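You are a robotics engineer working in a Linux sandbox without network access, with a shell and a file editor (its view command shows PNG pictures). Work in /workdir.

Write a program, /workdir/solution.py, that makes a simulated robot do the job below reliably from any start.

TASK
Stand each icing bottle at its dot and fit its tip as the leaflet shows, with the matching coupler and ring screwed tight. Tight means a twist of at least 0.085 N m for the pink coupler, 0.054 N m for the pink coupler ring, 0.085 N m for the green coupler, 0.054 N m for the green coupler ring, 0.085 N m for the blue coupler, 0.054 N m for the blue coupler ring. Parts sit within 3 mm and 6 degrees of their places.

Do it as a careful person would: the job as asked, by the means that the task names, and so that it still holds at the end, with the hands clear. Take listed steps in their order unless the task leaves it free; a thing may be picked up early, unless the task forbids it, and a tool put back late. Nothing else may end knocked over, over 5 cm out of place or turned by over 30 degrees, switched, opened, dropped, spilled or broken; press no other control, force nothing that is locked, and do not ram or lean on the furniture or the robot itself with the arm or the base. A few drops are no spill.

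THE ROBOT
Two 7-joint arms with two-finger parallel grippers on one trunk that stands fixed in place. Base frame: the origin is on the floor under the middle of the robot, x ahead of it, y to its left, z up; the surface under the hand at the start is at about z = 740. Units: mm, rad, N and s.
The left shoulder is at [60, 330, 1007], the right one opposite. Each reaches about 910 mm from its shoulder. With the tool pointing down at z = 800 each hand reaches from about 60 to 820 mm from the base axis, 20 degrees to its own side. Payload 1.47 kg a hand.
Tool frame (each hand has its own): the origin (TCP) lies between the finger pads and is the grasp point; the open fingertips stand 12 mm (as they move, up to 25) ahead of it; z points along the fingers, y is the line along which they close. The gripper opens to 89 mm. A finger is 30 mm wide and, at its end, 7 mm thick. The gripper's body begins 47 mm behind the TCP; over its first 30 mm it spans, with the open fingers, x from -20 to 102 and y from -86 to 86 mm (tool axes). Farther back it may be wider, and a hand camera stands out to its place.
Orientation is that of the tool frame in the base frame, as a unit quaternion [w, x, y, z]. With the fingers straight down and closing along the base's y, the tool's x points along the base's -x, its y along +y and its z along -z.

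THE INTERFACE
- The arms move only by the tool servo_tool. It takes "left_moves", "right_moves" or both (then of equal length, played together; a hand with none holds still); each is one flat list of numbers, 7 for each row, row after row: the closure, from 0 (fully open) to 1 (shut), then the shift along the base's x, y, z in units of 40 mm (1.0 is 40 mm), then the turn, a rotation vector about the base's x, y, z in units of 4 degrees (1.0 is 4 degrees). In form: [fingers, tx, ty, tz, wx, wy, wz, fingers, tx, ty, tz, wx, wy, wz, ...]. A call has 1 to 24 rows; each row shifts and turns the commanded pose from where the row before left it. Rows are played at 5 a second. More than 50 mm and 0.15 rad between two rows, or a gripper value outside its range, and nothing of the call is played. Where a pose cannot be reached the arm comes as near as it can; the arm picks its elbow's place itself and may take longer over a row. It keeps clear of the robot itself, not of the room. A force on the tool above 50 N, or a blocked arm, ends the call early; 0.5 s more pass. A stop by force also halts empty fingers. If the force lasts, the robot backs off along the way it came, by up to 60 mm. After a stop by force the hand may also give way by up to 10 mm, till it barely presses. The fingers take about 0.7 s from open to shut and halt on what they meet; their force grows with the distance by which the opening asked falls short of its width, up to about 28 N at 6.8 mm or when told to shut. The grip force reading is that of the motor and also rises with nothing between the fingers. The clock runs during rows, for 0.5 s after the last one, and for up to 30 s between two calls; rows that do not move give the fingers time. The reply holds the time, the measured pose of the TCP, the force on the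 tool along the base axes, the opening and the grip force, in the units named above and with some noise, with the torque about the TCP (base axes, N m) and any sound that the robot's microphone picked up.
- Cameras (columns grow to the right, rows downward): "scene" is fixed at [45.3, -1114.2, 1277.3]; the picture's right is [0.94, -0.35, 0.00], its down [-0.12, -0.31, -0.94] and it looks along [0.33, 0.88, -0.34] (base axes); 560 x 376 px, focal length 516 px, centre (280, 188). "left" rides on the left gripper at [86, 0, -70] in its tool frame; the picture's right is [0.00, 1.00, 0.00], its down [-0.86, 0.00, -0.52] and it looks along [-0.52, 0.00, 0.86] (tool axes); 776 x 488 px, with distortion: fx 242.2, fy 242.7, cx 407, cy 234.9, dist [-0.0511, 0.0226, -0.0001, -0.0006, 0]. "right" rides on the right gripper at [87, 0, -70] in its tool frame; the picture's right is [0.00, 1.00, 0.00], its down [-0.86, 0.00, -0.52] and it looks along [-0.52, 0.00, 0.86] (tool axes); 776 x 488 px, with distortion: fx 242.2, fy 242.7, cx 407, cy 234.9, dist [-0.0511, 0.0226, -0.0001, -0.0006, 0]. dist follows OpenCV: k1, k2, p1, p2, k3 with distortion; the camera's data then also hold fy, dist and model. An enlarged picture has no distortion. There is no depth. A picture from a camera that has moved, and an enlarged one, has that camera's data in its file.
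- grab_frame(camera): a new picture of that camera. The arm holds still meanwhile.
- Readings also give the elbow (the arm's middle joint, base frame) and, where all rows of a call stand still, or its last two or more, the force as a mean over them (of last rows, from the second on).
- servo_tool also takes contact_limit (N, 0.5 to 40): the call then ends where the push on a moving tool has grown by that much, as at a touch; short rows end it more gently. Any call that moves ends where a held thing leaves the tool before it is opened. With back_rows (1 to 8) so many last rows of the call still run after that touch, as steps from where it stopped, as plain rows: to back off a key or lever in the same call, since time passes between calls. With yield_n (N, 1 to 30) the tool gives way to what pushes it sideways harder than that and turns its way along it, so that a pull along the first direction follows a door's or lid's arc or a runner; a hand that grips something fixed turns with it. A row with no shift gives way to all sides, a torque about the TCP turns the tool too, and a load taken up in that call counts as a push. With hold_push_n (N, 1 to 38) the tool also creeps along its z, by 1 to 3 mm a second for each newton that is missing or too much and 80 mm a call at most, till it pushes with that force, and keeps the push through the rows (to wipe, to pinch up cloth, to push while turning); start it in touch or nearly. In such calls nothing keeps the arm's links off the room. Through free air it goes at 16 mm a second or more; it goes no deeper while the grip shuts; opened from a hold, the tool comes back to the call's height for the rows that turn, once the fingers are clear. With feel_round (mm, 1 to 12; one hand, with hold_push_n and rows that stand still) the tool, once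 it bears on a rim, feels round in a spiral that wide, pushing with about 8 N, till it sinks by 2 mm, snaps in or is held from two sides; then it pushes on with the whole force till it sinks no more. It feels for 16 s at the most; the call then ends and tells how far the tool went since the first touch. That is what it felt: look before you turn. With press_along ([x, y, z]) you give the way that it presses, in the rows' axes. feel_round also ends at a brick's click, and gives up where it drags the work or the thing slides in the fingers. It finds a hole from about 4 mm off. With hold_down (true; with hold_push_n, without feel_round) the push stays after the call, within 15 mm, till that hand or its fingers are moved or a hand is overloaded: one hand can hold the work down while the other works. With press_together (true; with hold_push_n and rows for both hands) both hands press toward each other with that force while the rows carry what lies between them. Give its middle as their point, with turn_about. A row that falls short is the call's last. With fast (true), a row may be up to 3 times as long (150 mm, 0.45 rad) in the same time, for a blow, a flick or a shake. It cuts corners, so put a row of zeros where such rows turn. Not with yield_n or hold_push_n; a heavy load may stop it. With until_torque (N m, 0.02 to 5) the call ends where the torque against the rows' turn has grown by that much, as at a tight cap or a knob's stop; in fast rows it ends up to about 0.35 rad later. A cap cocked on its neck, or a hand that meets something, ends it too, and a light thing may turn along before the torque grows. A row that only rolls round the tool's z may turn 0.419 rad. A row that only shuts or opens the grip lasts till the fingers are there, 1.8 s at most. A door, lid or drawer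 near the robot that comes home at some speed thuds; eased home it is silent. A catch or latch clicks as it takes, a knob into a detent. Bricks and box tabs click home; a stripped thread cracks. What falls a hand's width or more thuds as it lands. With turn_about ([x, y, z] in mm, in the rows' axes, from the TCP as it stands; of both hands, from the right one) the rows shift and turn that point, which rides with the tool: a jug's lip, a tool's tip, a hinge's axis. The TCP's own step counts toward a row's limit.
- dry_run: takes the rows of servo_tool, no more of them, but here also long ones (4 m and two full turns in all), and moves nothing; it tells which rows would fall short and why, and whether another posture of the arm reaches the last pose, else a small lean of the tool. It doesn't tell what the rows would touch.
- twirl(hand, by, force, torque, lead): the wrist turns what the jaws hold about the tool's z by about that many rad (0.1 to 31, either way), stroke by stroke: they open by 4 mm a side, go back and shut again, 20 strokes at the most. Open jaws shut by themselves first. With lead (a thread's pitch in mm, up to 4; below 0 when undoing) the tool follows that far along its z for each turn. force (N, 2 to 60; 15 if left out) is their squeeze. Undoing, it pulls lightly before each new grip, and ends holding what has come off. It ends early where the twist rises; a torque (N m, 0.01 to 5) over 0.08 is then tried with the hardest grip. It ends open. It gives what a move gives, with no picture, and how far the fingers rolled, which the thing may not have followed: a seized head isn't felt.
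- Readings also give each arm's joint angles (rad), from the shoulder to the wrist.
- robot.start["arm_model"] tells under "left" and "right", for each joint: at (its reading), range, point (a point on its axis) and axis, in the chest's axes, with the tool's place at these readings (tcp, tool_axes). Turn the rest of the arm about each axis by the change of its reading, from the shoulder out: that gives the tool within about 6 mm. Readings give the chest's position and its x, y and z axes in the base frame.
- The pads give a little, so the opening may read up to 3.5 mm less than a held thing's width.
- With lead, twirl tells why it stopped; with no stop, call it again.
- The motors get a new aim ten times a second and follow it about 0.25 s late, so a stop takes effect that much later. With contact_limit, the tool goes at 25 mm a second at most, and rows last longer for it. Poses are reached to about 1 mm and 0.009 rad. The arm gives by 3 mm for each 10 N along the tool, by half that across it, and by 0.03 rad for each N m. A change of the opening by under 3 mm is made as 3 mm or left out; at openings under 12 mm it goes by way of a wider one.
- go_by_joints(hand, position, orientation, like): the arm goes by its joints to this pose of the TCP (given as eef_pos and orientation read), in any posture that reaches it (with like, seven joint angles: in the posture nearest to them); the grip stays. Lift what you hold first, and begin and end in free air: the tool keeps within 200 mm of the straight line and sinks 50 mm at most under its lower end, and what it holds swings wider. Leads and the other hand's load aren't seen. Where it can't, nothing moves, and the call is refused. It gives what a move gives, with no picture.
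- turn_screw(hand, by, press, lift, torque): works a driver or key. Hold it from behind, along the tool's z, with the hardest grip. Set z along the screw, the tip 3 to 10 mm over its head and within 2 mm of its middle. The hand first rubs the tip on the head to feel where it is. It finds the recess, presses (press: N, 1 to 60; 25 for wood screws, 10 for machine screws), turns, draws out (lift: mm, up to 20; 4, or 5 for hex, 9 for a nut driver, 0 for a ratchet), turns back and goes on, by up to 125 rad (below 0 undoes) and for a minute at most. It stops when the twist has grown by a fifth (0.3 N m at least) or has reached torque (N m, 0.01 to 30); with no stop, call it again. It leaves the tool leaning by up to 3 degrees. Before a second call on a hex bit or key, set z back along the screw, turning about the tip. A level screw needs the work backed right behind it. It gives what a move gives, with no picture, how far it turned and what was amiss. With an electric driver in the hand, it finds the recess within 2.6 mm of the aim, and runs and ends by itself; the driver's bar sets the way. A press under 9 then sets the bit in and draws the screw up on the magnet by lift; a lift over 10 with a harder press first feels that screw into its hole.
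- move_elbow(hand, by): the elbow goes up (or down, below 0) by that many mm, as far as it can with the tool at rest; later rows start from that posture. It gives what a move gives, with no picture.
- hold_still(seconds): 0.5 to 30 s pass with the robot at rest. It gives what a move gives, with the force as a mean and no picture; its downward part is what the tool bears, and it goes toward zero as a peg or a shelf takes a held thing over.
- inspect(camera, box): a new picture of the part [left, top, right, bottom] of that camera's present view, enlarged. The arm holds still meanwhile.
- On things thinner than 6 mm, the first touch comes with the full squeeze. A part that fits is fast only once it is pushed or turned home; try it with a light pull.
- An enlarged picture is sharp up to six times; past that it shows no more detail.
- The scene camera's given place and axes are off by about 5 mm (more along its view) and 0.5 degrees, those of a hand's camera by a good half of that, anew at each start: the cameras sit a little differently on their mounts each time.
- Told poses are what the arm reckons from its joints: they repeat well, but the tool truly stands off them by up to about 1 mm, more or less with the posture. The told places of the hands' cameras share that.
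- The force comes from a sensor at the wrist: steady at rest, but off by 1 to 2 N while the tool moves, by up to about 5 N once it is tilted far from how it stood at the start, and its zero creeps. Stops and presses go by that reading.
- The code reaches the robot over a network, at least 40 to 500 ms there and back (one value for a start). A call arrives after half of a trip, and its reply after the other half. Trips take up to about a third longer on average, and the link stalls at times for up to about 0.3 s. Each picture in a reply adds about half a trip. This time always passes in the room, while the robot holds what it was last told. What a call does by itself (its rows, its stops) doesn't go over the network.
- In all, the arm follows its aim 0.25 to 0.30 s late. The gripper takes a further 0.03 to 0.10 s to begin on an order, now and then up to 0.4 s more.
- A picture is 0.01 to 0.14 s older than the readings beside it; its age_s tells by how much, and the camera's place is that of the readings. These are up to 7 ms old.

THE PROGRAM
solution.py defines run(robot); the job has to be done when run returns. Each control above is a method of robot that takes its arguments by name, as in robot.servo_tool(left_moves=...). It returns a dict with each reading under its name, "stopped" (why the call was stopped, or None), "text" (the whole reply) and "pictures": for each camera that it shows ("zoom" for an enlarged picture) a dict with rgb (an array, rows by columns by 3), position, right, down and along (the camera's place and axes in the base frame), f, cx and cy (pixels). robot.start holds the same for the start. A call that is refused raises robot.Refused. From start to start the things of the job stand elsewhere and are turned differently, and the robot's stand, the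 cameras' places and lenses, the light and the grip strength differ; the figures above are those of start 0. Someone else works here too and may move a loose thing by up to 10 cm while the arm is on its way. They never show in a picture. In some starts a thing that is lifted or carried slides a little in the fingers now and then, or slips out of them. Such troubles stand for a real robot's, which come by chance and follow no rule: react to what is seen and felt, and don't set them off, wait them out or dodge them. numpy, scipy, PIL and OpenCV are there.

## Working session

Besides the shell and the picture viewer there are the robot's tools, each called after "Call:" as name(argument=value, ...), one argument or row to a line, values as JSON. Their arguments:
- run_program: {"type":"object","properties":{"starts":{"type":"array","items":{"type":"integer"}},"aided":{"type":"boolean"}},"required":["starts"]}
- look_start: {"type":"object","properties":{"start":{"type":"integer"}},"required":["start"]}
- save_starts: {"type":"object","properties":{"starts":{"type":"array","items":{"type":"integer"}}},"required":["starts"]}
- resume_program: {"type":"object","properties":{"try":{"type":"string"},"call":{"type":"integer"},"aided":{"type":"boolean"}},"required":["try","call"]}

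Start 0 reads:
time: 0.0
left_eef_pos: [571.5, 328.7, 1014.8]
left_orientation: [0.0, -0.003, 1.0, -0.002]
left_wrist_force: [0.0, 0.0, 0.0]
left_torque: [0.0, 0.0, 0.0]
left_width: 88.8
left_finger_force: 0.1
left_joint angles: [1.934, -0.654, -1.559, 1.724, -0.656, 1.454, -2.669]
left_elbow: [171.9, 478.1, 1240.0]
right_eef_pos: [457.2, -70.1, 1038.6]
right_orientation: [0.0, 0.0, 1.0, 0.0]
right_wrist_force: [0.0, 0.0, 0.0]
right_torque: [0.0, 0.0, 0.0]
right_width: 88.8
right_finger_force: 0.1
right_joint angles: [0.51, -0.016, 0.068, 1.852, 0.002, 1.306, -2.564]
right_elbow: [99.9, -303.0, 1301.2]
chest position: [0.1, 0.1, 1007.1]
chest axes: [[1.0, 0.0004, 0.0], [-0.0004, 1.0, 0.0], [0.0, 0.0, 1.0]]
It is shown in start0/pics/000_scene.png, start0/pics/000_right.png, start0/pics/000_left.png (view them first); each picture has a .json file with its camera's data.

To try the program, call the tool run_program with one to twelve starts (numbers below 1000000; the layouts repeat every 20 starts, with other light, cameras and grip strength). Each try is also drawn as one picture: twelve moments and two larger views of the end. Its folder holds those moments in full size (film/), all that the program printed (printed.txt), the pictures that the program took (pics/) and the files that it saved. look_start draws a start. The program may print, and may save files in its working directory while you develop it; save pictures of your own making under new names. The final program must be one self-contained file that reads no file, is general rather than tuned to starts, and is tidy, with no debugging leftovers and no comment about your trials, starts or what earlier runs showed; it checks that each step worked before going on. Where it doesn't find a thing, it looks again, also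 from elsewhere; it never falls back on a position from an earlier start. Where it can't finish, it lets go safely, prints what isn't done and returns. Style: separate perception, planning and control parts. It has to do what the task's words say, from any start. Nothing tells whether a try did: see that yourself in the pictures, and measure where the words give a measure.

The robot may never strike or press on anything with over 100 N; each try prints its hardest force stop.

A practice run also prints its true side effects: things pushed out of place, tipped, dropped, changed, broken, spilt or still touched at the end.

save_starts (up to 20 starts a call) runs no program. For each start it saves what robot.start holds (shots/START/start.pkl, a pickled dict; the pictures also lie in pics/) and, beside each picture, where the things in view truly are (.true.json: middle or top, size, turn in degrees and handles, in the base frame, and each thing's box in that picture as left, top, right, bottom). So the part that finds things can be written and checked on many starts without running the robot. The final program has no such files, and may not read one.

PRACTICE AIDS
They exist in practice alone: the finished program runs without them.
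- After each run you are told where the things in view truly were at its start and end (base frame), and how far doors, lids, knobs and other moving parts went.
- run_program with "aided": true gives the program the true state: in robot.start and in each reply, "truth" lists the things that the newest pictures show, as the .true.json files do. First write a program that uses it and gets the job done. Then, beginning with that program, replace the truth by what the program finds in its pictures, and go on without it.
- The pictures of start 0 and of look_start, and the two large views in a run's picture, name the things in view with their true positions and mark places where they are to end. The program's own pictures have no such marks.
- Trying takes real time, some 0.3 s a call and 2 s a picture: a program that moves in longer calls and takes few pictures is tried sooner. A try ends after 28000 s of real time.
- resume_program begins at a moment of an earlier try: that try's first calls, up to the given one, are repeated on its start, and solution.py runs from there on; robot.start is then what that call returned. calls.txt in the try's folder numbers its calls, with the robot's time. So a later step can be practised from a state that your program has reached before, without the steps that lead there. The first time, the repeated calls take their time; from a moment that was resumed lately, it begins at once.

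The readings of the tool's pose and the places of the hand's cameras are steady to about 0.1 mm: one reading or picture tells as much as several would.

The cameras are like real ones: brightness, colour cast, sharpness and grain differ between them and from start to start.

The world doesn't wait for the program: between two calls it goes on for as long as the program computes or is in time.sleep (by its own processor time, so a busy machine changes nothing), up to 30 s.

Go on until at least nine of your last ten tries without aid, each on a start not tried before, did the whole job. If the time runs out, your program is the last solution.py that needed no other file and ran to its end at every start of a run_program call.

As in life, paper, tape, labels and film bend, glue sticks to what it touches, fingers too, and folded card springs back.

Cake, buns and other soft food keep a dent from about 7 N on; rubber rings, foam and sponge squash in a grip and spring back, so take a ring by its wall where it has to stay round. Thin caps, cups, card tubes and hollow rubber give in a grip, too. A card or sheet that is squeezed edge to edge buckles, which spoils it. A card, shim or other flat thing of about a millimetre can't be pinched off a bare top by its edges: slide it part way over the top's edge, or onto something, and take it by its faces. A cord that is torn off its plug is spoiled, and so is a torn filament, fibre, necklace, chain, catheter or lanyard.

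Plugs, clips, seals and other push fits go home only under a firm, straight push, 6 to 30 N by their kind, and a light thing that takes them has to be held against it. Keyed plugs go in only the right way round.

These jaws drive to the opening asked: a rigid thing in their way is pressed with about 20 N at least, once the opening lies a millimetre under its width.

```bash
cd /workdir; ls -laR . | head -50; cat start0/pics/*.json; nproc; free -g; python3 -V; pip list 2>/dev/null | head -50
```

```text
.:
total 16
drwxr-xr-x  4 agent agent 4096 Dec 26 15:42 .
drwxr-xr-x 22 root  root  4096 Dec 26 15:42 ..
drwxr-xr-x  2 agent agent 4096 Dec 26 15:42 pics
drwxr-xr-x  3 agent agent 4096 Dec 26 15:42 start0

./pics:
total 8
drwxr-xr-x 2 agent agent 4096 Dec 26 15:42 .
drwxr-xr-x 4 agent agent 4096 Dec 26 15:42 ..

./start0:
total 12
drwxr-xr-x 3 agent agent 4096 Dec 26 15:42 .
drwxr-xr-x 4 agent agent 4096 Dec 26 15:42 ..
drwxr-xr-x 2 agent agent 4096 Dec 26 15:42 pics

./start0/pics:
total 1288
drwxr-xr-x 2 agent agent   4096 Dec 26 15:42 .
drwxr-xr-x 3 agent agent   4096 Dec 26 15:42 ..
-rw-r--r-- 1 agent agent    272 Jan  1  1970 000_left.json
-rw-r--r-- 1 agent agent 545738 Jan  1  1970 000_left.png
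-rw-r--r-- 1 agent agent    272 Jan  1  1970 000_right.json
-rw-r--r-- 1 agent agent 441685 Jan  1  1970 000_right.png
-rw-r--r-- 1 agent agent    196 Jan  1  1970 000_scene.json
-rw-r--r-- 1 agent agent 304847 Jan  1  1970 000_scene.png
{"position": [484.3, 328.6, 1085.1], "right": [-0.0059, 1.0, -0.0025], "down": [0.856, 0.0064, 0.5169], "along": [0.5169, 0.0009, -0.856], "f": 242.2, "cx": 407.0, "cy": 234.9, "fy": 242.7, "dist": [-0.0511, 0.0226, -0.0001, -0.0006, 0], "model": "radial", "age_s": 0.041}{"position": [370.6, -69.5, 1108.8], "right": [-0.001, 1.0, 0.0007], "down": [0.8566, 0.0004, 0.5158], "along": [0.5158, 0.0012, -0.8566], "f": 242.2, "cx": 407.0, "cy": 234.9, "fy": 242.7, "dist": [-0.0511, 0.0226, -0.0001, -0.0006, 0], "model": "radial", "age_s": 0.043}{"position": [45.3, -1114.2, 1277.3], "right": [0.9353, -0.3538, 0.0], "down": [-0.119, -0.3145, -0.9418], "along": [0.3332, 0.8809, -0.3362], "f": 516.5, "cx": 280.0, "cy": 188.0, "age_s": 0.025}2
               total        used        free      shared  buff/cache   available
Mem:               3           0           3           0           0           3
Swap:              0           0           0
Python 3.13.15
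```

View /workdir/start0/pics/000_scene.png

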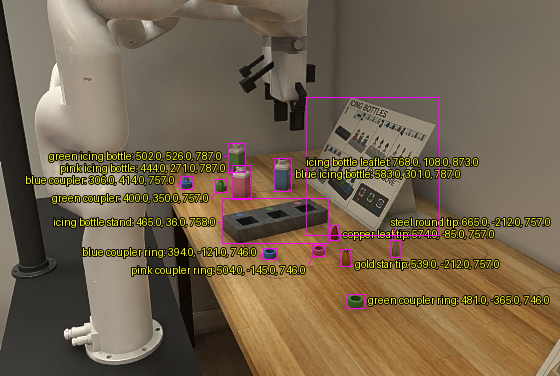

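View /workdir/start0/pics/000_right.png

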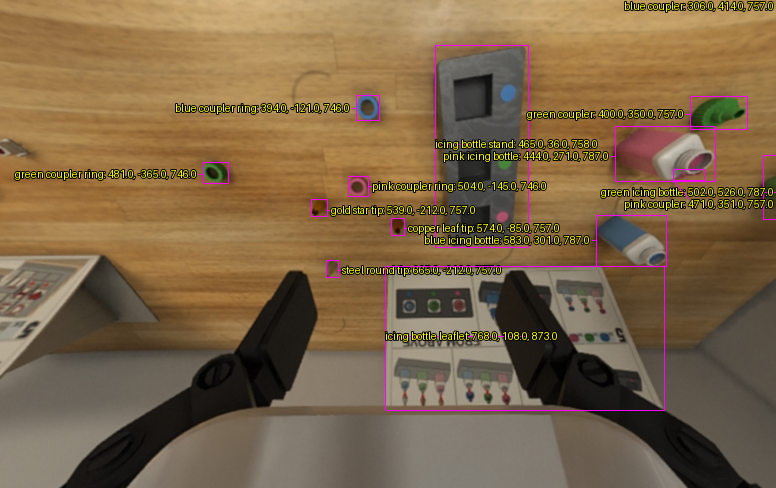

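View /workdir/start0/pics/000_left.png

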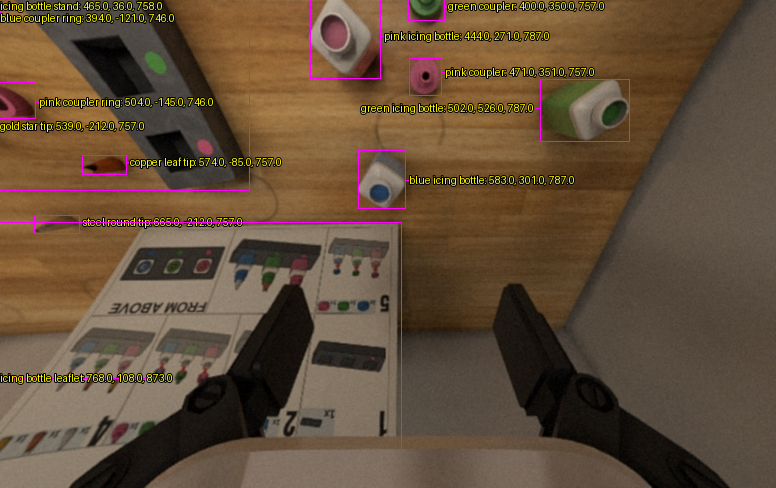

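Call:
save_starts(
  starts=[0,1,2,3,4,5,6,7,8,9,10,11,12,13,14,15,16,17,18,19],
)

```text
shots/0: start.pkl, pics/000_scene.true.json, pics/000_right.true.json, pics/000_left.true.json
shots/1: start.pkl, pics/000_scene.true.json, pics/000_right.true.json, pics/000_left.true.json
shots/2: start.pkl, pics/000_scene.true.json, pics/000_right.true.json, pics/000_left.true.json
shots/3: start.pkl, pics/000_scene.true.json, pics/000_right.true.json, pics/000_left.true.json
shots/4: start.pkl, pics/000_scene.true.json, pics/000_right.true.json, pics/000_left.true.json
shots/5: start.pkl, pics/000_scene.true.json, pics/000_right.true.json, pics/000_left.true.json
shots/6: start.pkl, pics/000_scene.true.json, pics/000_right.true.json, pics/000_left.true.json
shots/7: start.pkl, pics/000_scene.true.json, pics/000_right.true.json, pics/000_left.true.json
shots/8: start.pkl, pics/000_scene.true.json, pics/000_right.true.json, pics/000_left.true.json
shots/9: start.pkl, pics/000_scene.true.json, pics/000_right.true.json, pics/000_left.true.json
shots/10: start.pkl, pics/000_scene.true.json, pics/000_right.true.json, pics/000_left.true.json
shots/11: start.pkl, pics/000_scene.true.json, pics/000_right.true.json, pics/000_left.true.json
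shots/12: start.pkl, pics/000_scene.true.json, pics/000_right.true.json, pics/000_left.true.json
shots/13: start.pkl, pics/000_scene.true.json, pics/000_right.true.json, pics/000_left.true.json
shots/14: start.pkl, pics/000_scene.true.json, pics/000_right.true.json, pics/000_left.true.json
shots/15: start.pkl, pics/000_scene.true.json, pics/000_right.true.json, pics/000_left.true.json
shots/16: start.pkl, pics/000_scene.true.json, pics/000_right.true.json, pics/000_left.true.json
shots/17: start.pkl, pics/000_scene.true.json, pics/000_right.true.json, pics/000_left.true.json
shots/18: start.pkl, pics/000_scene.true.json, pics/000_right.true.json, pics/000_left.true.json
shots/19: start.pkl, pics/000_scene.true.json, pics/000_right.true.json, pics/000_left.true.json
```

```bash
cd /workdir; ls -R shots/0; cat shots/0/pics/000_scene.true.json; echo; python3 -c "
import pickle
d=pickle.load(open('shots/0/start.pkl','rb'))
for k,v in d.items():
    if k=='pictures':
        for c,p in v.items():
            print(c,{a:(b if a!='rgb' else b.shape) for a,b in p.items()})
    else: print(k,v)
"; python3 -c "
import numpy, scipy, cv2, PIL; print(numpy.__version__, scipy.__version__, cv2.__version__, PIL.__version__)"; python3 -c "import matplotlib"; python3 -c "import numba"; which gcc g++
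```

```text
shots/0:
pics
start.pkl

shots/0/pics:
000_left.json
000_left.png
000_left.true.json
000_right.json
000_right.png
000_right.true.json
000_scene.json
000_scene.png
000_scene.true.json
{"time_s": 0.0, "things": [{"name": "icing bottle stand", "centre": [465.0, 36.0, 758.0], "size": [260.0, 100.0, 36.0], "yaw": -171.0, "tilt": 0, "foot_top_z": [740.0, 776.0], "box": [222, 198, 328, 243]}, {"name": "pink icing bottle", "centre": [444.0, 271.0, 787.0], "size": [44.0, 44.0, 94.0], "yaw": 48.0, "tilt": 0, "foot_top_z": [740.0, 834.0], "box": [232, 165, 251, 199]}, {"name": "gold star tip", "centre": [539.0, -212.0, 757.0], "size": [21.0, 21.0, 34.0], "yaw": 66.0, "tilt": 0, "foot_top_z": [740.0, 774.0], "box": [341, 249, 351, 266]}, {"name": "green icing bottle", "centre": [502.0, 526.0, 787.0], "size": [44.0, 44.0, 94.0], "yaw": 127.0, "tilt": 0, "foot_top_z": [740.0, 834.0], "box": [228, 143, 245, 172]}, {"name": "copper leaf tip", "centre": [574.0, -85.0, 757.0], "size": [21.0, 21.0, 34.0], "yaw": 49.0, "tilt": 0, "foot_top_z": [740.0, 774.0], "box": [330, 225, 339, 240]}, {"name": "blue icing bottle", "centre": [583.0, 301.0, 787.0], "size": [44.0, 44.0, 94.0], "yaw": 54.0, "tilt": 0, "foot_top_z": [740.0, 834.0], "box": [274, 158, 291, 191]}, {"name": "steel round tip", "centre": [665.0, -212.0, 757.0], "size": [21.0, 21.0, 34.0], "yaw": -40.0, "tilt": 0, "foot_top_z": [740.0, 774.0], "box": [391, 240, 400, 257]}, {"name": "pink coupler", "centre": [471.0, 351.0, 757.0], "size": [36.0, 36.0, 35.0], "yaw": -120.0, "tilt": 0, "foot_top_z": [740.0, 775.0]}, {"name": "pink coupler ring", "centre": [504.0, -145.0, 746.0], "size": [30.0, 30.0, 13.0], "yaw": -36.0, "tilt": 0, "foot_top_z": [740.0, 753.0], "box": [312, 245, 325, 256]}, {"name": "green coupler", "centre":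 [400.0, 350.0, 757.0], "size": [36.0, 36.0, 35.0], "yaw": 53.0, "tilt": 0, "foot_top_z": [740.0, 775.0], "box": [215, 179, 227, 192]}, {"name": "green coupler ring", "centre": [481.0, -365.0, 746.0], "size": [30.0, 30.0, 13.0], "yaw": -165.0, "tilt": 0, "foot_top_z": [740.0, 753.0], "box": [347, 294, 364, 308]}, {"name": "blue coupler", "centre": [306.0, 414.0, 757.0], "size": [36.0, 36.0, 35.0], "yaw": 109.0, "tilt": 0, "foot_top_z": [740.0, 775.0], "box": [181, 176, 193, 189]}, {"name": "blue coupler ring", "centre": [394.0, -121.0, 746.0], "size": [30.0, 30.0, 13.0], "yaw": -103.0, "tilt": 0, "foot_top_z": [740.0, 753.0], "box": [263, 248, 277, 259]}, {"name": "icing bottle leaflet", "centre": [768.0, 108.0, 873.0], "size": [420.0, 193.0, 265.0], "yaw": -89.0, "tilt": 0, "foot_top_z": [740.0, 1005.0], "box": [306, 97, 439, 235]}]}
stopped None
text time: 0.0
left_eef_pos: [571.5, 328.7, 1014.8]
left_orientation: [0.0, -0.003, 1.0, -0.002]
left_wrist_force: [0.0, 0.0, 0.0]
left_torque: [0.0, 0.0, 0.0]
left_width: 88.8
left_finger_force: 0.1
left_joint angles: [1.934, -0.654, -1.559, 1.724, -0.656, 1.454, -2.669]
left_elbow: [171.9, 478.1, 1240.0]
right_eef_pos: [457.2, -70.1, 1038.6]
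right_orientation: [0.0, 0.0, 1.0, 0.0]
right_wrist_force: [0.0, 0.0, 0.0]
right_torque: [0.0, 0.0, 0.0]
right_width: 88.8
right_finger_force: 0.1
right_joint angles: [0.51, -0.016, 0.068, 1.852, 0.002, 1.306, -2.564]
right_elbow: [99.9, -303.0, 1301.2]
chest position: [0.1, 0.1, 1007.1]
chest axes: [[1.0, 0.0004, 0.0], [-0.0004, 1.0, 0.0], [0.0, 0.0, 1.0]]
time 0.0
left_eef_pos [571.5, 328.7, 1014.8]
left_orientation [0.0, -0.003, 1.0, -0.002]
left_wrist_force [0.0, 0.0, 0.0]
left_torque [0.0, 0.0, 0.0]
left_width 88.8
left_finger_force 0.1
left_joint angles [1.934, -0.654, -1.559, 1.724, -0.656, 1.454, -2.669]
left_elbow [171.9, 478.1, 1240.0]
right_eef_pos [457.2, -70.1, 1038.6]
right_orientation [0.0, 0.0, 1.0, 0.0]
right_wrist_force [0.0, 0.0, 0.0]
right_torque [0.0, 0.0, 0.0]
right_width 88.8
right_finger_force 0.1
right_joint angles [0.51, -0.016, 0.068, 1.852, 0.002, 1.306, -2.564]
right_elbow [99.9, -303.0, 1301.2]
chest position [0.1, 0.1, 1007.1]
chest axes [[1.0, 0.0004, 0.0], [-0.0004, 1.0, 0.0], [0.0, 0.0, 1.0]]
scene {'position': array([   45.3, -1114.2,  1277.3]), 'right': array([ 0.9353, -0.3538,  0.    ]), 'down': array([-0.119 , -0.3145, -0.9418]), 'along': array([ 0.3332,  0.8809, -0.3362]), 'f': 516.5, 'cx': 280.0, 'cy': 188.0, 'age_s': 0.025, 'rgb': (376, 560, 3)}
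right {'position': array([ 370.6,  -69.5, 1108.8]), 'right': array([-1.e-03,  1.e+00,  7.e-04]), 'down': array([8.566e-01, 4.000e-04, 5.158e-01]), 'along': array([ 0.5158,  0.0012, -0.8566]), 'f': 242.2, 'cx': 407.0, 'cy': 234.9, 'fy': 242.7, 'dist': array([-0.0511,  0.0226, -0.0001, -0.0006,  0.    ]), 'model': 'radial', 'age_s': 0.043, 'rgb': (488, 776, 3)}
left {'position': array([ 484.3,  328.6, 1085.1]), 'right': array([-0.0059,  1.    , -0.0025]), 'down': array([0.856 , 0.0064, 0.5169]), 'along': array([ 0.5169,  0.0009, -0.856 ]), 'f': 242.2, 'cx': 407.0, 'cy': 234.9, 'fy': 242.7, 'dist': array([-0.0511,  0.0226, -0.0001, -0.0006,  0.    ]), 'model': 'radial', 'age_s': 0.041, 'rgb': (488, 776, 3)}
arm_model {'left': {'at': [1.93382, -0.6545, -1.55788, 1.72526, -0.65694, 1.45473, -2.66896], 'range': [[-3.05433, 3.05433], [-2.02458, 2.05949], [-3.05433, 3.05433], [-0.05236, 3.15905], [-3.05433, 3.05433], [-1.65806, 3.10669], [-3.05433, 3.05433]], 'point': [[60.0, 330.0, 0.0], [60.0, 330.0, 0.0], [123.3, 496.8, 232.4], [172.2, 477.6, 232.9], [503.6, 363.4, 254.6], [503.6, 363.4, 254.6], [571.5, 328.9, 157.7]], 'axis': [[0.0, 0.0, -1.0], [0.9348, -0.3551, 0.0], [-0.2162, -0.5691, -0.7933], [0.2938, 0.7369, -0.6088], [-0.8868, 0.4479, 0.1142], [0.4506, 0.8927, -0.0026], [-0.0003, 0.003, 1.0]], 'slides': [False, False, False, False, False, False, False], 'tcp': [571.5, 328.4, 7.9], 'tool_axes': [[-1.0, -0.0053, -0.0003], [-0.0053, 1.0, -0.003], [0.0003, -0.003, -1.0]]}, 'right': {'at': [0.50981, -0.01536, 0.06877, 1.85197, 0.00175, 1.30551, -2.56389], 'range': [[-3.05433, 3.05433], [-2.02458, 2.05949], [-3.05433, 3.05433], [-0.05236, 3.15905], [-3.05433, 3.05433], [-1.65806, 3.10669], [-3.05433, 3.05433]], 'point': [[60.0, -330.0, 0.0], [60.0, -330.0, 0.0], [56.1, -332.2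, 293.0], [100.0, -303.5, 293.8], [393.8, -111.7, 278.6], [393.8, -111.7, 278.6], [457.4, -70.2, 181.5]], 'axis': [[0.0, 0.0, 1.0], [-0.4879, 0.8729, 0.0], [-0.0134, -0.0075, 0.9999], [-0.5467, 0.8373, -0.0011], [0.8081, 0.5273, -0.2627], [-0.5463, 0.8376, 0.0006], [-0.0008, 0.0001, -1.0]], 'slides': [False, False, False, False, False, False, False], 'tcp': [457.3, -70.1, 31.7], 'tool_axes': [[-1.0, -0.0002, 0.0008], [-0.0002, 1.0, 0.0001], [-0.0008, 0.0001, -1.0]]}}
2.3.5 1.16.1 4.12.0 12.3.0Traceback (most recent call last):
  File "<string>", line 1, in <module>
    import matplotlib
ModuleNotFoundError: No module named 'matplotlib'
Traceback (most recent call last):
  File "<string>", line 1, in <module>
    import numba
ModuleNotFoundError: No module named 'numba'
which: no gcc in (/usr/local/sbin:/usr/local/bin:/usr/sbin:/usr/bin:/sbin:/bin)
which: no g++ in (/usr/local/sbin:/usr/local/bin:/usr/sbin:/usr/bin:/sbin:/bin)
```

```bash
cd /workdir; mkdir -p tools view; cat > tools/truth.py <<'E'
import json,glob,pickle
def truth(s):
    T={}
    for f in glob.glob(f'/workdir/shots/{s}/pics/*.true.json'):
        for t in json.load(open(f))['things']: T[t['name']]=t
    return T
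def start(s): return pickle.load(open(f'/workdir/shots/{s}/start.pkl','rb'))
E
python3 -c "
import sys; sys.path.insert(0,'tools')
from truth import *
for s in range(20):
    T=truth(s); d=start(s)
    print('==',s,d['left_eef_pos'],d['right_eef_pos'],d['chest position'],d['pictures']['scene']['position'])
    for n in sorted(T): print('   ',n,T[n]['centre'],T[n]['size'],T[n]['yaw'],T[n]['tilt'], {k:v for k,v in T[n].items() if k not in ('name','centre','size','yaw','tilt','box','foot_top_z')} or '')
" > view/layouts.txt; head -90 view/layouts.txt; grep -E "==|stand|leaflet" view/layouts.txt; cut -d'[' -f1 view/layouts.txt | grep -v == | sort | uniq -c
```

```text
== 0 [571.5, 328.7, 1014.8] [457.2, -70.1, 1038.6] [0.1, 0.1, 1007.1] [   45.3 -1114.2  1277.3]
    blue coupler [306.0, 414.0, 757.0] [36.0, 36.0, 35.0] 109.0 0 
    blue coupler ring [394.0, -121.0, 746.0] [30.0, 30.0, 13.0] -103.0 0 
    blue icing bottle [583.0, 301.0, 787.0] [44.0, 44.0, 94.0] 54.0 0 
    copper leaf tip [574.0, -85.0, 757.0] [21.0, 21.0, 34.0] 49.0 0 
    gold star tip [539.0, -212.0, 757.0] [21.0, 21.0, 34.0] 66.0 0 
    green coupler [400.0, 350.0, 757.0] [36.0, 36.0, 35.0] 53.0 0 
    green coupler ring [481.0, -365.0, 746.0] [30.0, 30.0, 13.0] -165.0 0 
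    green icing bottle [502.0, 526.0, 787.0] [44.0, 44.0, 94.0] 127.0 0 
    icing bottle leaflet [768.0, 108.0, 873.0] [420.0, 193.0, 265.0] -89.0 0 
    icing bottle stand [465.0, 36.0, 758.0] [260.0, 100.0, 36.0] -171.0 0 
    pink coupler [471.0, 351.0, 757.0] [36.0, 36.0, 35.0] -120.0 0 
    pink coupler ring [504.0, -145.0, 746.0] [30.0, 30.0, 13.0] -36.0 0 
    pink icing bottle [444.0, 271.0, 787.0] [44.0, 44.0, 94.0] 48.0 0 
    steel round tip [665.0, -212.0, 757.0] [21.0, 21.0, 34.0] -40.0 0 
== 1 [445.5, 124.9, 1037.9] [427.1, -179.9, 1061.1] [-0.0, -0.1, 1007.0] [  31.9 -864.1 1193.8]
    blue coupler [321.0, 271.0, 757.0] [36.0, 36.0, 35.0] -85.0 0 
    blue coupler ring [313.0, -252.0, 746.0] [30.0, 30.0, 13.0] 138.0 0 
    blue icing bottle [559.0, 50.0, 787.0] [44.0, 44.0, 94.0] -115.0 0 
    copper leaf tip [497.0, -296.0, 757.0] [21.0, 21.0, 34.0] -55.0 0 
    gold star tip [588.0, -405.0, 757.0] [21.0, 21.0, 34.0] -41.0 0 
    green coupler [501.0, 164.0, 757.0] [36.0, 36.0, 35.0] -52.0 0 
    green coupler ring [300.0, -487.0, 746.0] [30.0, 30.0, 13.0] -92.0 0 
    green icing bottle [536.0, 312.0, 787.0] [44.0, 44.0, 94.0] -3.0 0 
    icing bottle leaflet [761.0, -41.0, 873.0] [420.0, 193.0, 265.0] -80.0 0 
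    icing bottle stand [470.0, -122.0, 758.0] [260.0, 100.0, 36.0] -9.0 0 
    pink coupler [309.0, 100.0, 757.0] [36.0, 36.0, 35.0] 111.0 0 
    pink coupler ring [445.0, -421.0, 746.0] [30.0, 30.0, 13.0] -121.0 0 
    pink icing bottle [423.0, 32.0, 787.0] [44.0, 44.0, 94.0] -74.0 0 
    steel round tip [444.0, -229.0, 757.0] [21.0, 21.0, 34.0] 73.0 0 
== 2 [447.4, 118.0, 1036.3] [458.9, -370.8, 1061.8] [-0.1, -0.0, 1007.2] [ 212.9 -988.8 1057.8]
    blue coupler [618.0, 103.0, 757.0] [36.0, 36.0, 35.0] 159.0 0 
    blue coupler ring [633.0, -311.0, 746.0] [30.0, 30.0, 13.0] 174.0 0 
    blue icing bottle [704.0, 96.0, 787.0] [44.0, 44.0, 94.0] 33.0 0 
    copper leaf tip [705.0, -338.0, 757.0] [21.0, 21.0, 34.0] -114.0 0 
    gold star tip [604.0, -521.0, 757.0] [21.0, 21.0, 34.0] 136.0 0 
    green coupler [452.0, 80.0, 757.0] [36.0, 36.0, 35.0] 84.0 0 
    green coupler ring [583.0, -426.0, 746.0] [30.0, 30.0, 13.0] -105.0 0 
    green icing bottle [783.0, 217.0, 787.0] [44.0, 44.0, 94.0] 26.0 0 
    icing bottle stand [658.0, -124.0, 758.0] [260.0, 100.0, 36.0] 86.0 0 
    pink coupler [533.0, -40.0, 757.0] [36.0, 36.0, 35.0] -149.0 0 
    pink coupler ring [516.0, -268.0, 746.0] [30.0, 30.0, 13.0] 119.0 0 
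    pink icing bottle [820.0, 121.0, 787.0] [44.0, 44.0, 94.0] -137.0 0 
    steel round tip [646.0, -465.0, 757.0] [21.0, 21.0, 34.0] -16.0 0 
== 3 [450.0, 110.0, 1001.7] [426.4, -178.8, 1056.8] [0.1, 0.1, 1006.9] [ 200.5 -856.  1220.1]
    blue coupler [415.0, 347.0, 757.0] [36.0, 36.0, 35.0] -52.0 0 
    blue coupler ring [452.0, -171.0, 746.0] [30.0, 30.0, 13.0] -1.0 0 
    blue icing bottle [666.0, -37.0, 787.0] [44.0, 44.0, 94.0] 72.0 0 
    copper leaf tip [529.0, -348.0, 757.0] [21.0, 21.0, 34.0] 31.0 0 
    gold star tip [697.0, -398.0, 757.0] [21.0, 21.0, 34.0] 143.0 0 
    green coupler [475.0, 159.0, 757.0] [36.0, 36.0, 35.0] -42.0 0 
    green coupler ring [495.0, -416.0, 746.0] [30.0, 30.0, 13.0] 112.0 0 
    green icing bottle [618.0, 201.0, 787.0] [44.0, 44.0, 94.0] -15.0 0 
    icing bottle leaflet [825.0, 43.0, 873.0] [420.0, 193.0, 265.0] -86.0 0 
    icing bottle stand [537.0, -103.0, 758.0] [260.0, 100.0, 36.0] -88.0 0 
    pink coupler [414.0, 43.0, 757.0] [36.0, 36.0, 35.0] 144.0 0 
    pink coupler ring [359.0, -384.0, 746.0] [30.0, 30.0, 13.0] -130.0 0 
    pink icing bottle [540.0, 89.0, 787.0] [44.0, 44.0, 94.0] 150.0 0 
    steel round tip [494.0, -285.0, 757.0] [21.0, 21.0, 34.0] 157.0 0 
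== 4 [428.5, 284.2, 1002.0] [452.7, -98.2, 1011.8] [-0.0, 0.2, 1007.1] [  459.1 -1127.3  1121.2]
    blue coupler [417.0, 388.0, 757.0] [36.0, 36.0, 35.0] -171.0 0 
    blue coupler ring [506.0, -139.0, 746.0] [30.0, 30.0, 13.0] -18.0 0 
    blue icing bottle [619.0, 276.0, 787.0] [44.0, 44.0, 94.0] -26.0 0 
    copper leaf tip [674.0, -46.0, 757.0] [21.0, 21.0, 34.0] -167.0 0 
    gold star tip [525.0, -239.0, 757.0] [21.0, 21.0, 34.0] 111.0 0 
    green coupler [497.0, 288.0, 757.0] [36.0, 36.0, 35.0] -156.0 0 
    green coupler ring [451.0, -290.0, 746.0] [30.0, 30.0, 13.0] 144.0 0 
    green icing bottle [496.0, 501.0, 787.0] [44.0, 44.0, 94.0] -18.0 0 
    icing bottle leaflet [841.0, -46.0, 873.0] [420.0, 193.0, 265.0] -78.0 0 
    icing bottle stand [534.0, 84.0, 758.0] [260.0, 100.0, 36.0] 101.0 0 
    pink coupler [419.0, 209.0, 757.0] [36.0, 36.0, 35.0] 21.0 0 
    pink coupler ring [451.0, -191.0, 746.0] [30.0, 30.0, 13.0] 121.0 0 
    pink icing bottle [741.0, 317.0, 787.0] [44.0, 44.0, 94.0] -90.0 0 
    steel round tip [574.0, -175.0, 757.0] [21.0, 21.0, 34.0] 48.0 0 
== 5 [416.2, 202.0, 1018.5] [412.2, -210.1, 1091.8] [-0.0, -0.0, 1006.9] [  36.4 -782.9 1195.9]
    blue coupler [485.0, 394.0, 757.0] [36.0, 36.0, 35.0] -45.0 0 
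    blue coupler ring [486.0, -245.0, 746.0] [30.0, 30.0, 13.0] 3.0 0 
    blue icing bottle [671.0, 163.0, 787.0] [44.0, 44.0, 94.0] 49.0 0 
    copper leaf tip [712.0, -270.0, 757.0] [21.0, 21.0, 34.0] -157.0 0 
    gold star tip [659.0, -271.0, 757.0] [21.0, 21.0, 34.0] -114.0 0 
    green coupler [597.0, 209.0, 757.0] [36.0, 36.0, 35.0] 17.0 0 
    green coupler ring [497.0, -487.0, 746.0] [30.0, 30.0, 13.0] 6.0 0 
    green icing bottle [776.0, 383.0, 787.0] [44.0, 44.0, 94.0] -121.0 0 
    icing bottle stand [564.0, -32.0, 758.0] [260.0, 100.0, 36.0] -117.0 0 
    pink coupler [526.0, 180.0, 757.0] [36.0, 36.0, 35.0] -12.0 0 
    pink coupler ring [504.0, -355.0, 746.0] [30.0, 30.0, 13.0] 140.0 0 
    pink icing bottle [733.0, 303.0, 787.0] [44.0, 44.0, 94.0] -35.0 0 
    steel round tip [653.0, -208.0, 757.0] [21.0, 21.0, 34.0] -19.0 0 
== 6 [434.6, 160.9, 1019.1] [415.2, -272.4, 1015.4] [0.1, -0.1, 1007.0] [  154.  -1239.6  1296.9]
    blue coupler [432.0, 334.0, 757.0] [36.0, 36.0, 35.0] -40.0 0 
== 0 [571.5, 328.7, 1014.8] [457.2, -70.1, 1038.6] [0.1, 0.1, 1007.1] [   45.3 -1114.2  1277.3]
    icing bottle leaflet [768.0, 108.0, 873.0] [420.0, 193.0, 265.0] -89.0 0 
    icing bottle stand [465.0, 36.0, 758.0] [260.0, 100.0, 36.0] -171.0 0 
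== 1 [445.5, 124.9, 1037.9] [427.1, -179.9, 1061.1] [-0.0, -0.1, 1007.0] [  31.9 -864.1 1193.8]
    icing bottle leaflet [761.0, -41.0, 873.0] [420.0, 193.0, 265.0] -80.0 0 
    icing bottle stand [470.0, -122.0, 758.0] [260.0, 100.0, 36.0] -9.0 0 
== 2 [447.4, 118.0, 1036.3] [458.9, -370.8, 1061.8] [-0.1, -0.0, 1007.2] [ 212.9 -988.8 1057.8]
    icing bottle stand [658.0, -124.0, 758.0] [260.0, 100.0, 36.0] 86.0 0 
== 3 [450.0, 110.0, 1001.7] [426.4, -178.8, 1056.8] [0.1, 0.1, 1006.9] [ 200.5 -856.  1220.1]
    icing bottle leaflet [825.0, 43.0, 873.0] [420.0, 193.0, 265.0] -86.0 0 
    icing bottle stand [537.0, -103.0, 758.0] [260.0, 100.0, 36.0] -88.0 0 
== 4 [428.5, 284.2, 1002.0] [452.7, -98.2, 1011.8] [-0.0, 0.2, 1007.1] [  459.1 -1127.3  1121.2]
    icing bottle leaflet [841.0, -46.0, 873.0] [420.0, 193.0, 265.0] -78.0 0 
    icing bottle stand [534.0, 84.0, 758.0] [260.0, 100.0, 36.0] 101.0 0 
== 5 [416.2, 202.0, 1018.5] [412.2, -210.1, 1091.8] [-0.0, -0.0, 1006.9] [  36.4 -782.9 1195.9]
    icing bottle stand [564.0, -32.0, 758.0] [260.0, 100.0, 36.0] -117.0 0 
== 6 [434.6, 160.9, 1019.1] [415.2, -272.4, 1015.4] [0.1, -0.1, 1007.0] [  154.  -1239.6  1296.9]
    icing bottle leaflet [777.0, -155.0, 873.0] [420.0, 193.0, 265.0] -89.0 0 
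    icing bottle stand [486.0, -131.0, 758.0] [260.0, 100.0, 36.0] 0.0 0 
== 7 [423.6, 186.9, 1072.2] [421.6, -191.8, 1080.2] [-0.2, -0.0, 1007.0] [ 174.5 -817.8 1137.3]
    icing bottle stand [492.0, -28.0, 758.0] [260.0, 100.0, 36.0] -125.0 0 
== 8 [450.4, 109.0, 1055.2] [366.0, -283.2, 1079.6] [0.1, 0.0, 1006.9] [ 143.2 -916.9 1167.2]
    icing bottle leaflet [725.0, -199.0, 873.0] [420.0, 193.0, 265.0] -84.0 0 
    icing bottle stand [420.0, -177.0, 758.0] [260.0, 100.0, 36.0] -98.0 0 
== 9 [460.0, 51.5, 1010.8] [557.0, -329.9, 994.3] [0.1, 0.1, 1006.9] [  48.9 -902.4 1114. ]
    icing bottle leaflet [787.0, -148.0, 873.0] [420.0, 193.0, 265.0] -97.0 0 
    icing bottle stand [446.0, -134.0, 758.0] [260.0, 100.0, 36.0] -120.0 0 
== 10 [358.3, 157.6, 1095.6] [364.7, -142.3, 1080.9] [0.0, -0.2, 1006.9] [   72.6 -1163.7  1330.6]
    icing bottle leaflet [732.0, -66.0, 873.0] [420.0, 193.0, 265.0] -82.0 0 
    icing bottle stand [434.0, -72.0, 758.0] [260.0, 100.0, 36.0] -91.0 0 
== 11 [377.4, 102.0, 1082.2] [424.6, -182.9, 1067.3] [0.2, -0.0, 1006.9] [  -5.9 -819.1 1101.7]
    icing bottle leaflet [767.0, -88.0, 873.0] [420.0, 193.0, 265.0] -91.0 0 
    icing bottle stand [443.0, -61.0, 758.0] [260.0, 100.0, 36.0] 14.0 0 
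== 12 [421.7, 188.8, 1035.8] [444.3, -128.6, 1019.0] [-0.1, -0.0, 1007.0] [  118.3 -1108.3  1155.6]
    icing bottle stand [561.0, 18.0, 758.0] [260.0, 100.0, 36.0] -34.0 0 
== 13 [400.9, 230.7, 1069.2] [459.0, -58.8, 1015.3] [-0.0, -0.1, 1006.8] [-1006.4 -2212.7  1375.8]
    icing bottle leaflet [801.0, 106.0, 873.0] [420.0, 193.0, 265.0] -97.0 0 
    icing bottle stand [433.0, 51.0, 758.0] [260.0, 100.0, 36.0] 52.0 0 
== 14 [453.0, 95.6, 1006.0] [497.4, -294.8, 1024.8] [-0.0, -0.0, 1006.9] [  75.8 -905.9 1235.2]
    icing bottle leaflet [758.0, -216.0, 873.0] [420.0, 193.0, 265.0] -90.0 0 
    icing bottle stand [501.0, -118.0, 758.0] [260.0, 100.0, 36.0] 18.0 0 
== 15 [366.4, 351.6, 1091.7] [387.1, -57.0, 1070.7] [-0.2, 0.2, 1007.1] [   23.3 -1098.9  1188.3]
    icing bottle leaflet [766.0, -16.0, 873.0] [420.0, 193.0, 265.0] -81.0 0 
    icing bottle stand [516.0, 70.0, 758.0] [260.0, 100.0, 36.0] -90.0 0 
== 16 [409.1, 293.7, 1053.4] [383.6, -79.3, 1090.8] [0.1, 0.0, 1006.9] [ 246.  -842.4 1125.2]
    icing bottle stand [550.0, 27.0, 758.0] [260.0, 100.0, 36.0] -14.0 0 
== 17 [485.6, 85.3, 1036.3] [410.6, -342.3, 1085.8] [-0.0, 0.1, 1007.0] [ 105.4 -908.9 1250.8]
    icing bottle leaflet [721.0, -205.0, 873.0] [420.0, 193.0, 265.0] -83.0 0 
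    icing bottle stand [497.0, -135.0, 758.0] [260.0, 100.0, 36.0] -90.0 0 
== 18 [439.1, 146.6, 1059.5] [478.6, -262.5, 1011.5] [-0.1, -0.0, 1007.0] [   41.9 -1134.5  1387.2]
    icing bottle leaflet [808.0, -72.0, 873.0] [420.0, 193.0, 265.0] -93.0 0 
    icing bottle stand [497.0, -83.0, 758.0] [260.0, 100.0, 36.0] -90.0 0 
== 19 [389.9, 249.3, 1077.3] [462.2, -25.4, 1093.8] [-0.1, 0.1, 1006.8] [  94.7 -959.1 1431. ]
    icing bottle stand [591.0, 60.0, 758.0] [260.0, 100.0, 36.0] 97.0 0 
     20     blue coupler 
     20     blue coupler ring 
     20     blue icing bottle 
     20     copper leaf tip 
     20     gold star tip 
     20     green coupler 
     20     green coupler ring 
     20     green icing bottle 
     14     icing bottle leaflet 
     20     icing bottle stand 
     20     pink coupler 
     20     pink coupler ring 
     20     pink icing bottle 
     20     steel round tip 
```

```bash
cd /workdir; python3 -c "
import sys; sys.path.insert(0,'tools')
from truth import *
import numpy as np
from PIL import Image
for k in range(2):
    ims=[start(s)['pictures']['scene']['rgb'] for s in range(k*12,min(20,k*12+12))]
    while len(ims)%3: ims.append(np.zeros_like(ims[0]))
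    Image.fromarray(np.vstack([np.hstack(ims[i:i+3]) for i in range(0,len(ims),3)])).save(f'view/scenes{k}.png')
"
```

```text
(no output)
```

View /workdir/view/scenes0.png

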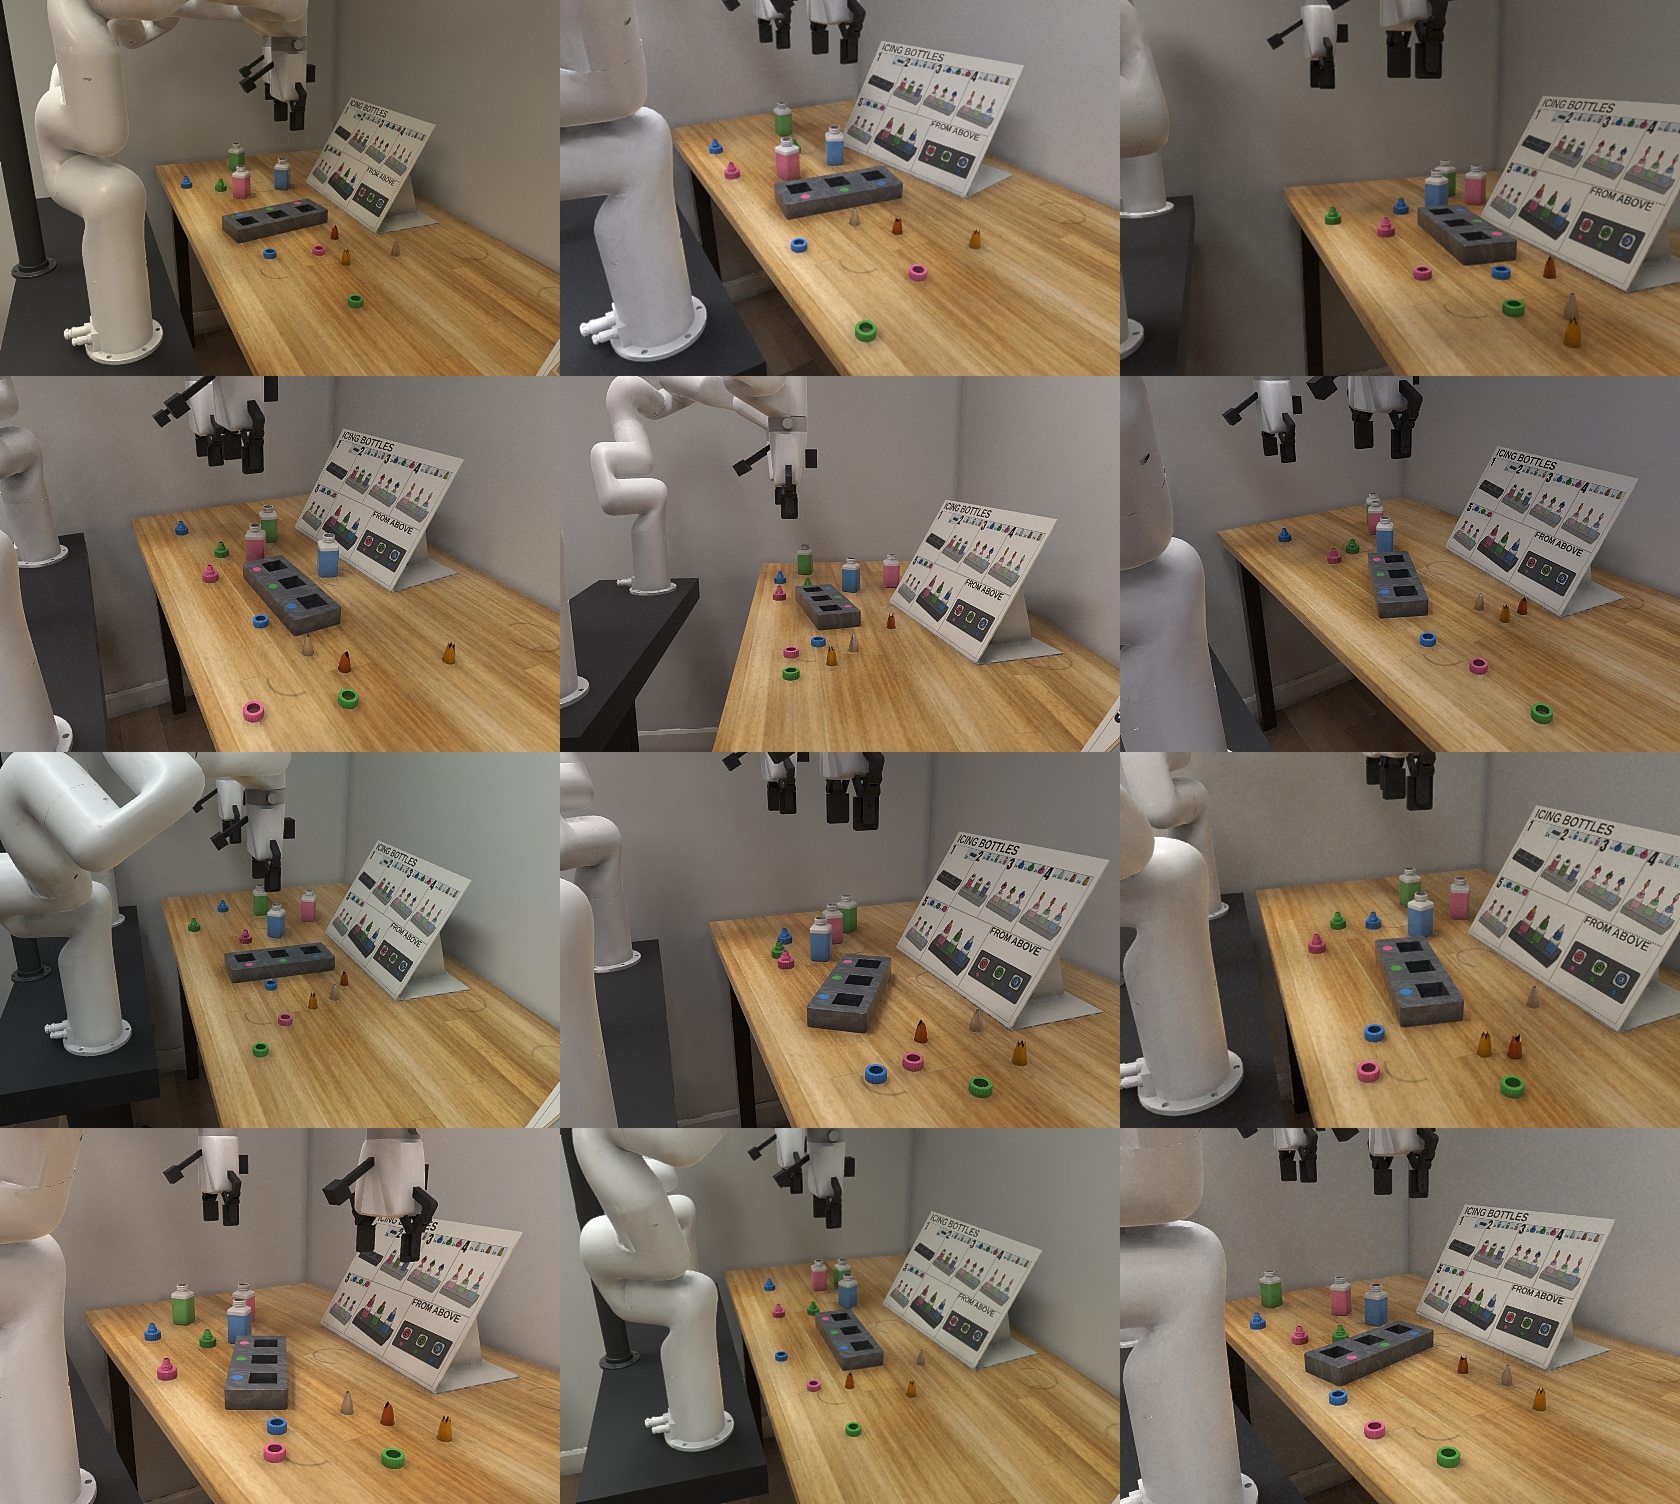

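View /workdir/view/scenes1.png

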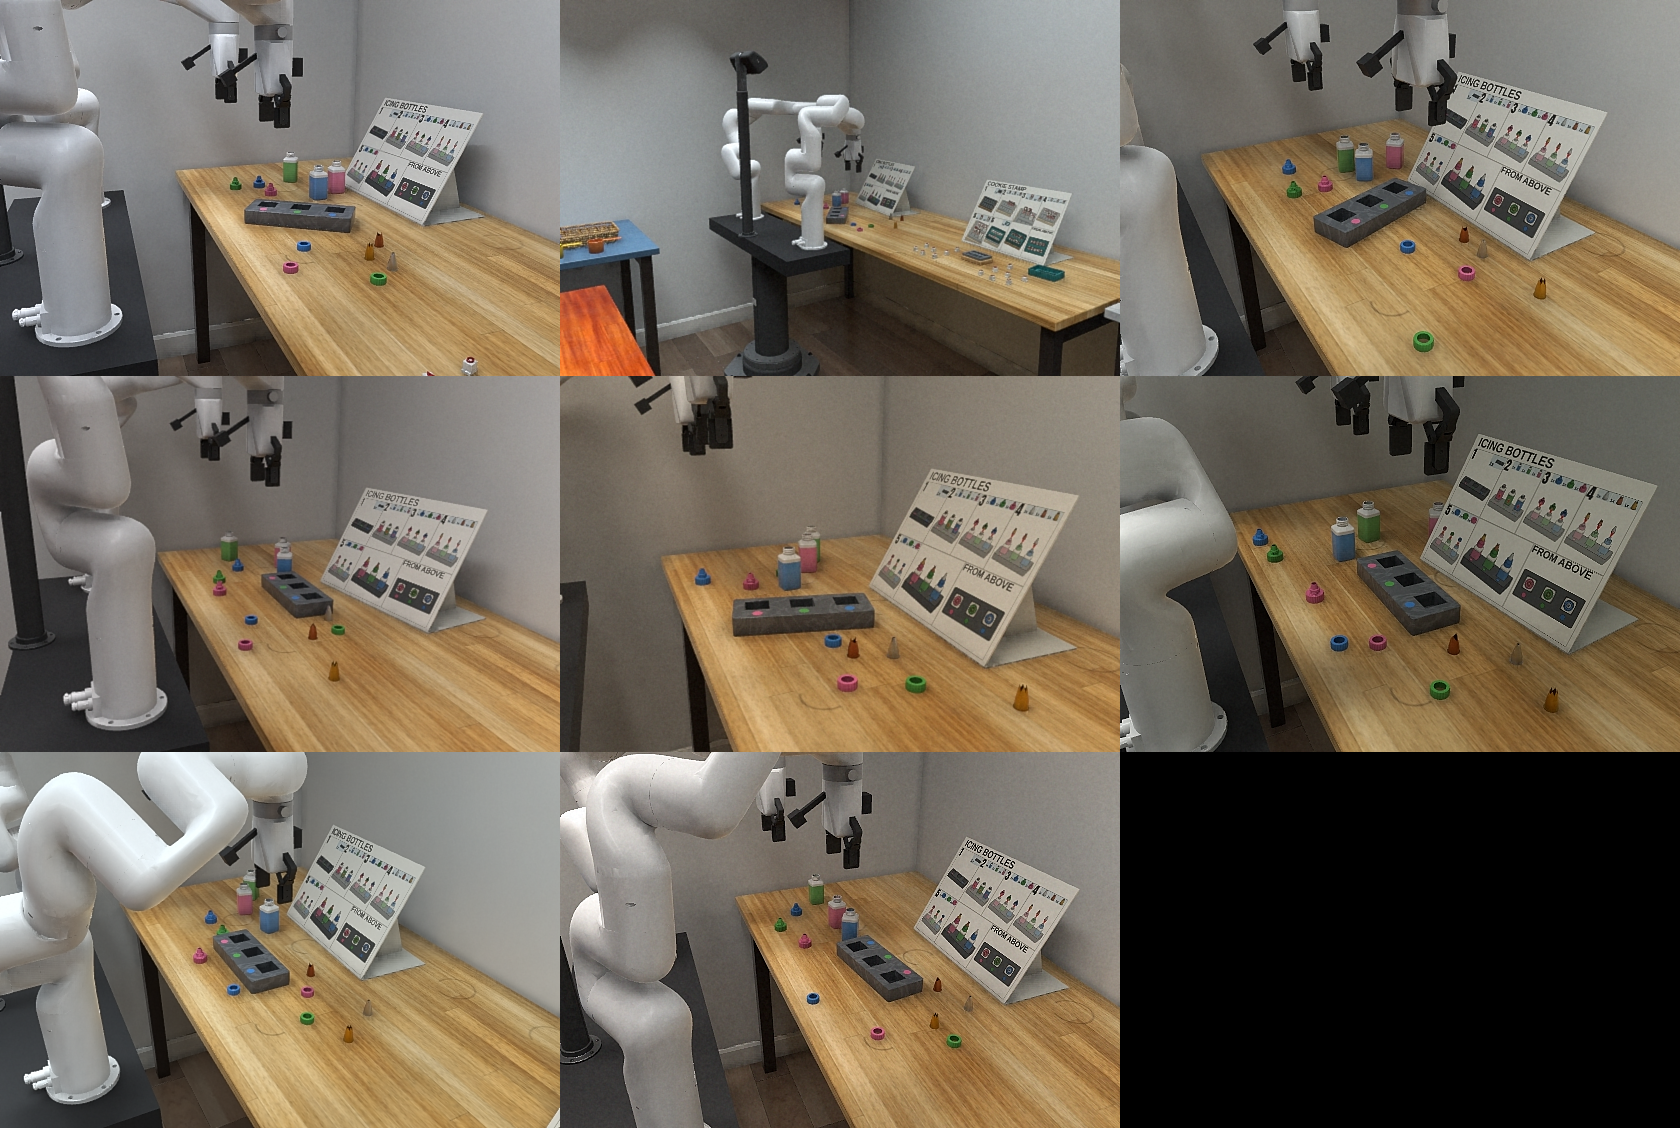

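```bash
cd /workdir; cat > solution.py <<'E'
import numpy as np
from PIL import Image
def proj(p,P):
    d=np.array(P)-p['position']; z=d@p['along']
    return p['cx']+p['f']*(d@p['right'])/z, p['cy']+p['f']*(d@p['down'])/z
def run(robot):
    T={t['name']:t for t in robot.start['truth']}
    print(robot.start['truth'])
    print([a for a in dir(robot)])
    p=robot.start['pictures']['scene']
    if 'icing bottle leaflet' in T: c=np.array(T['icing bottle leaflet']['centre'])
    else: c=np.array(T['icing bottle stand']['centre'])+[300,-50,115]
    u,v=proj(p,c)
    r=robot.inspect(camera='scene',box=[int(u-95),int(v-85),int(u+95),int(v+85)])
    print(r['text']); print({k:(v if k!='rgb' else v.shape) for k,v in r['pictures']['zoom'].items()})
    for du,dv in ((-40,-35),(35,-30),(-40,25),(25,35)):
        r=robot.inspect(camera='scene',box=[int(u+du-45),int(v+dv-35),int(u+du+45),int(v+dv+35)])
        print({k:(v if k!='rgb' else v.shape) for k,v in r['pictures']['zoom'].items()})
    for n in ('pink icing bottle','green coupler','pink coupler ring','gold star tip','copper leaf tip','steel round tip'):
        u,v=proj(p,T[n]['centre'])
        r=robot.inspect(camera='scene',box=[int(u-30),int(v-30),int(u+30),int(v+30)])
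        print({k:(v if k!='rgb' else v.shape) for k,v in r['pictures']['zoom'].items()})
E
```

```text
(no output)
```

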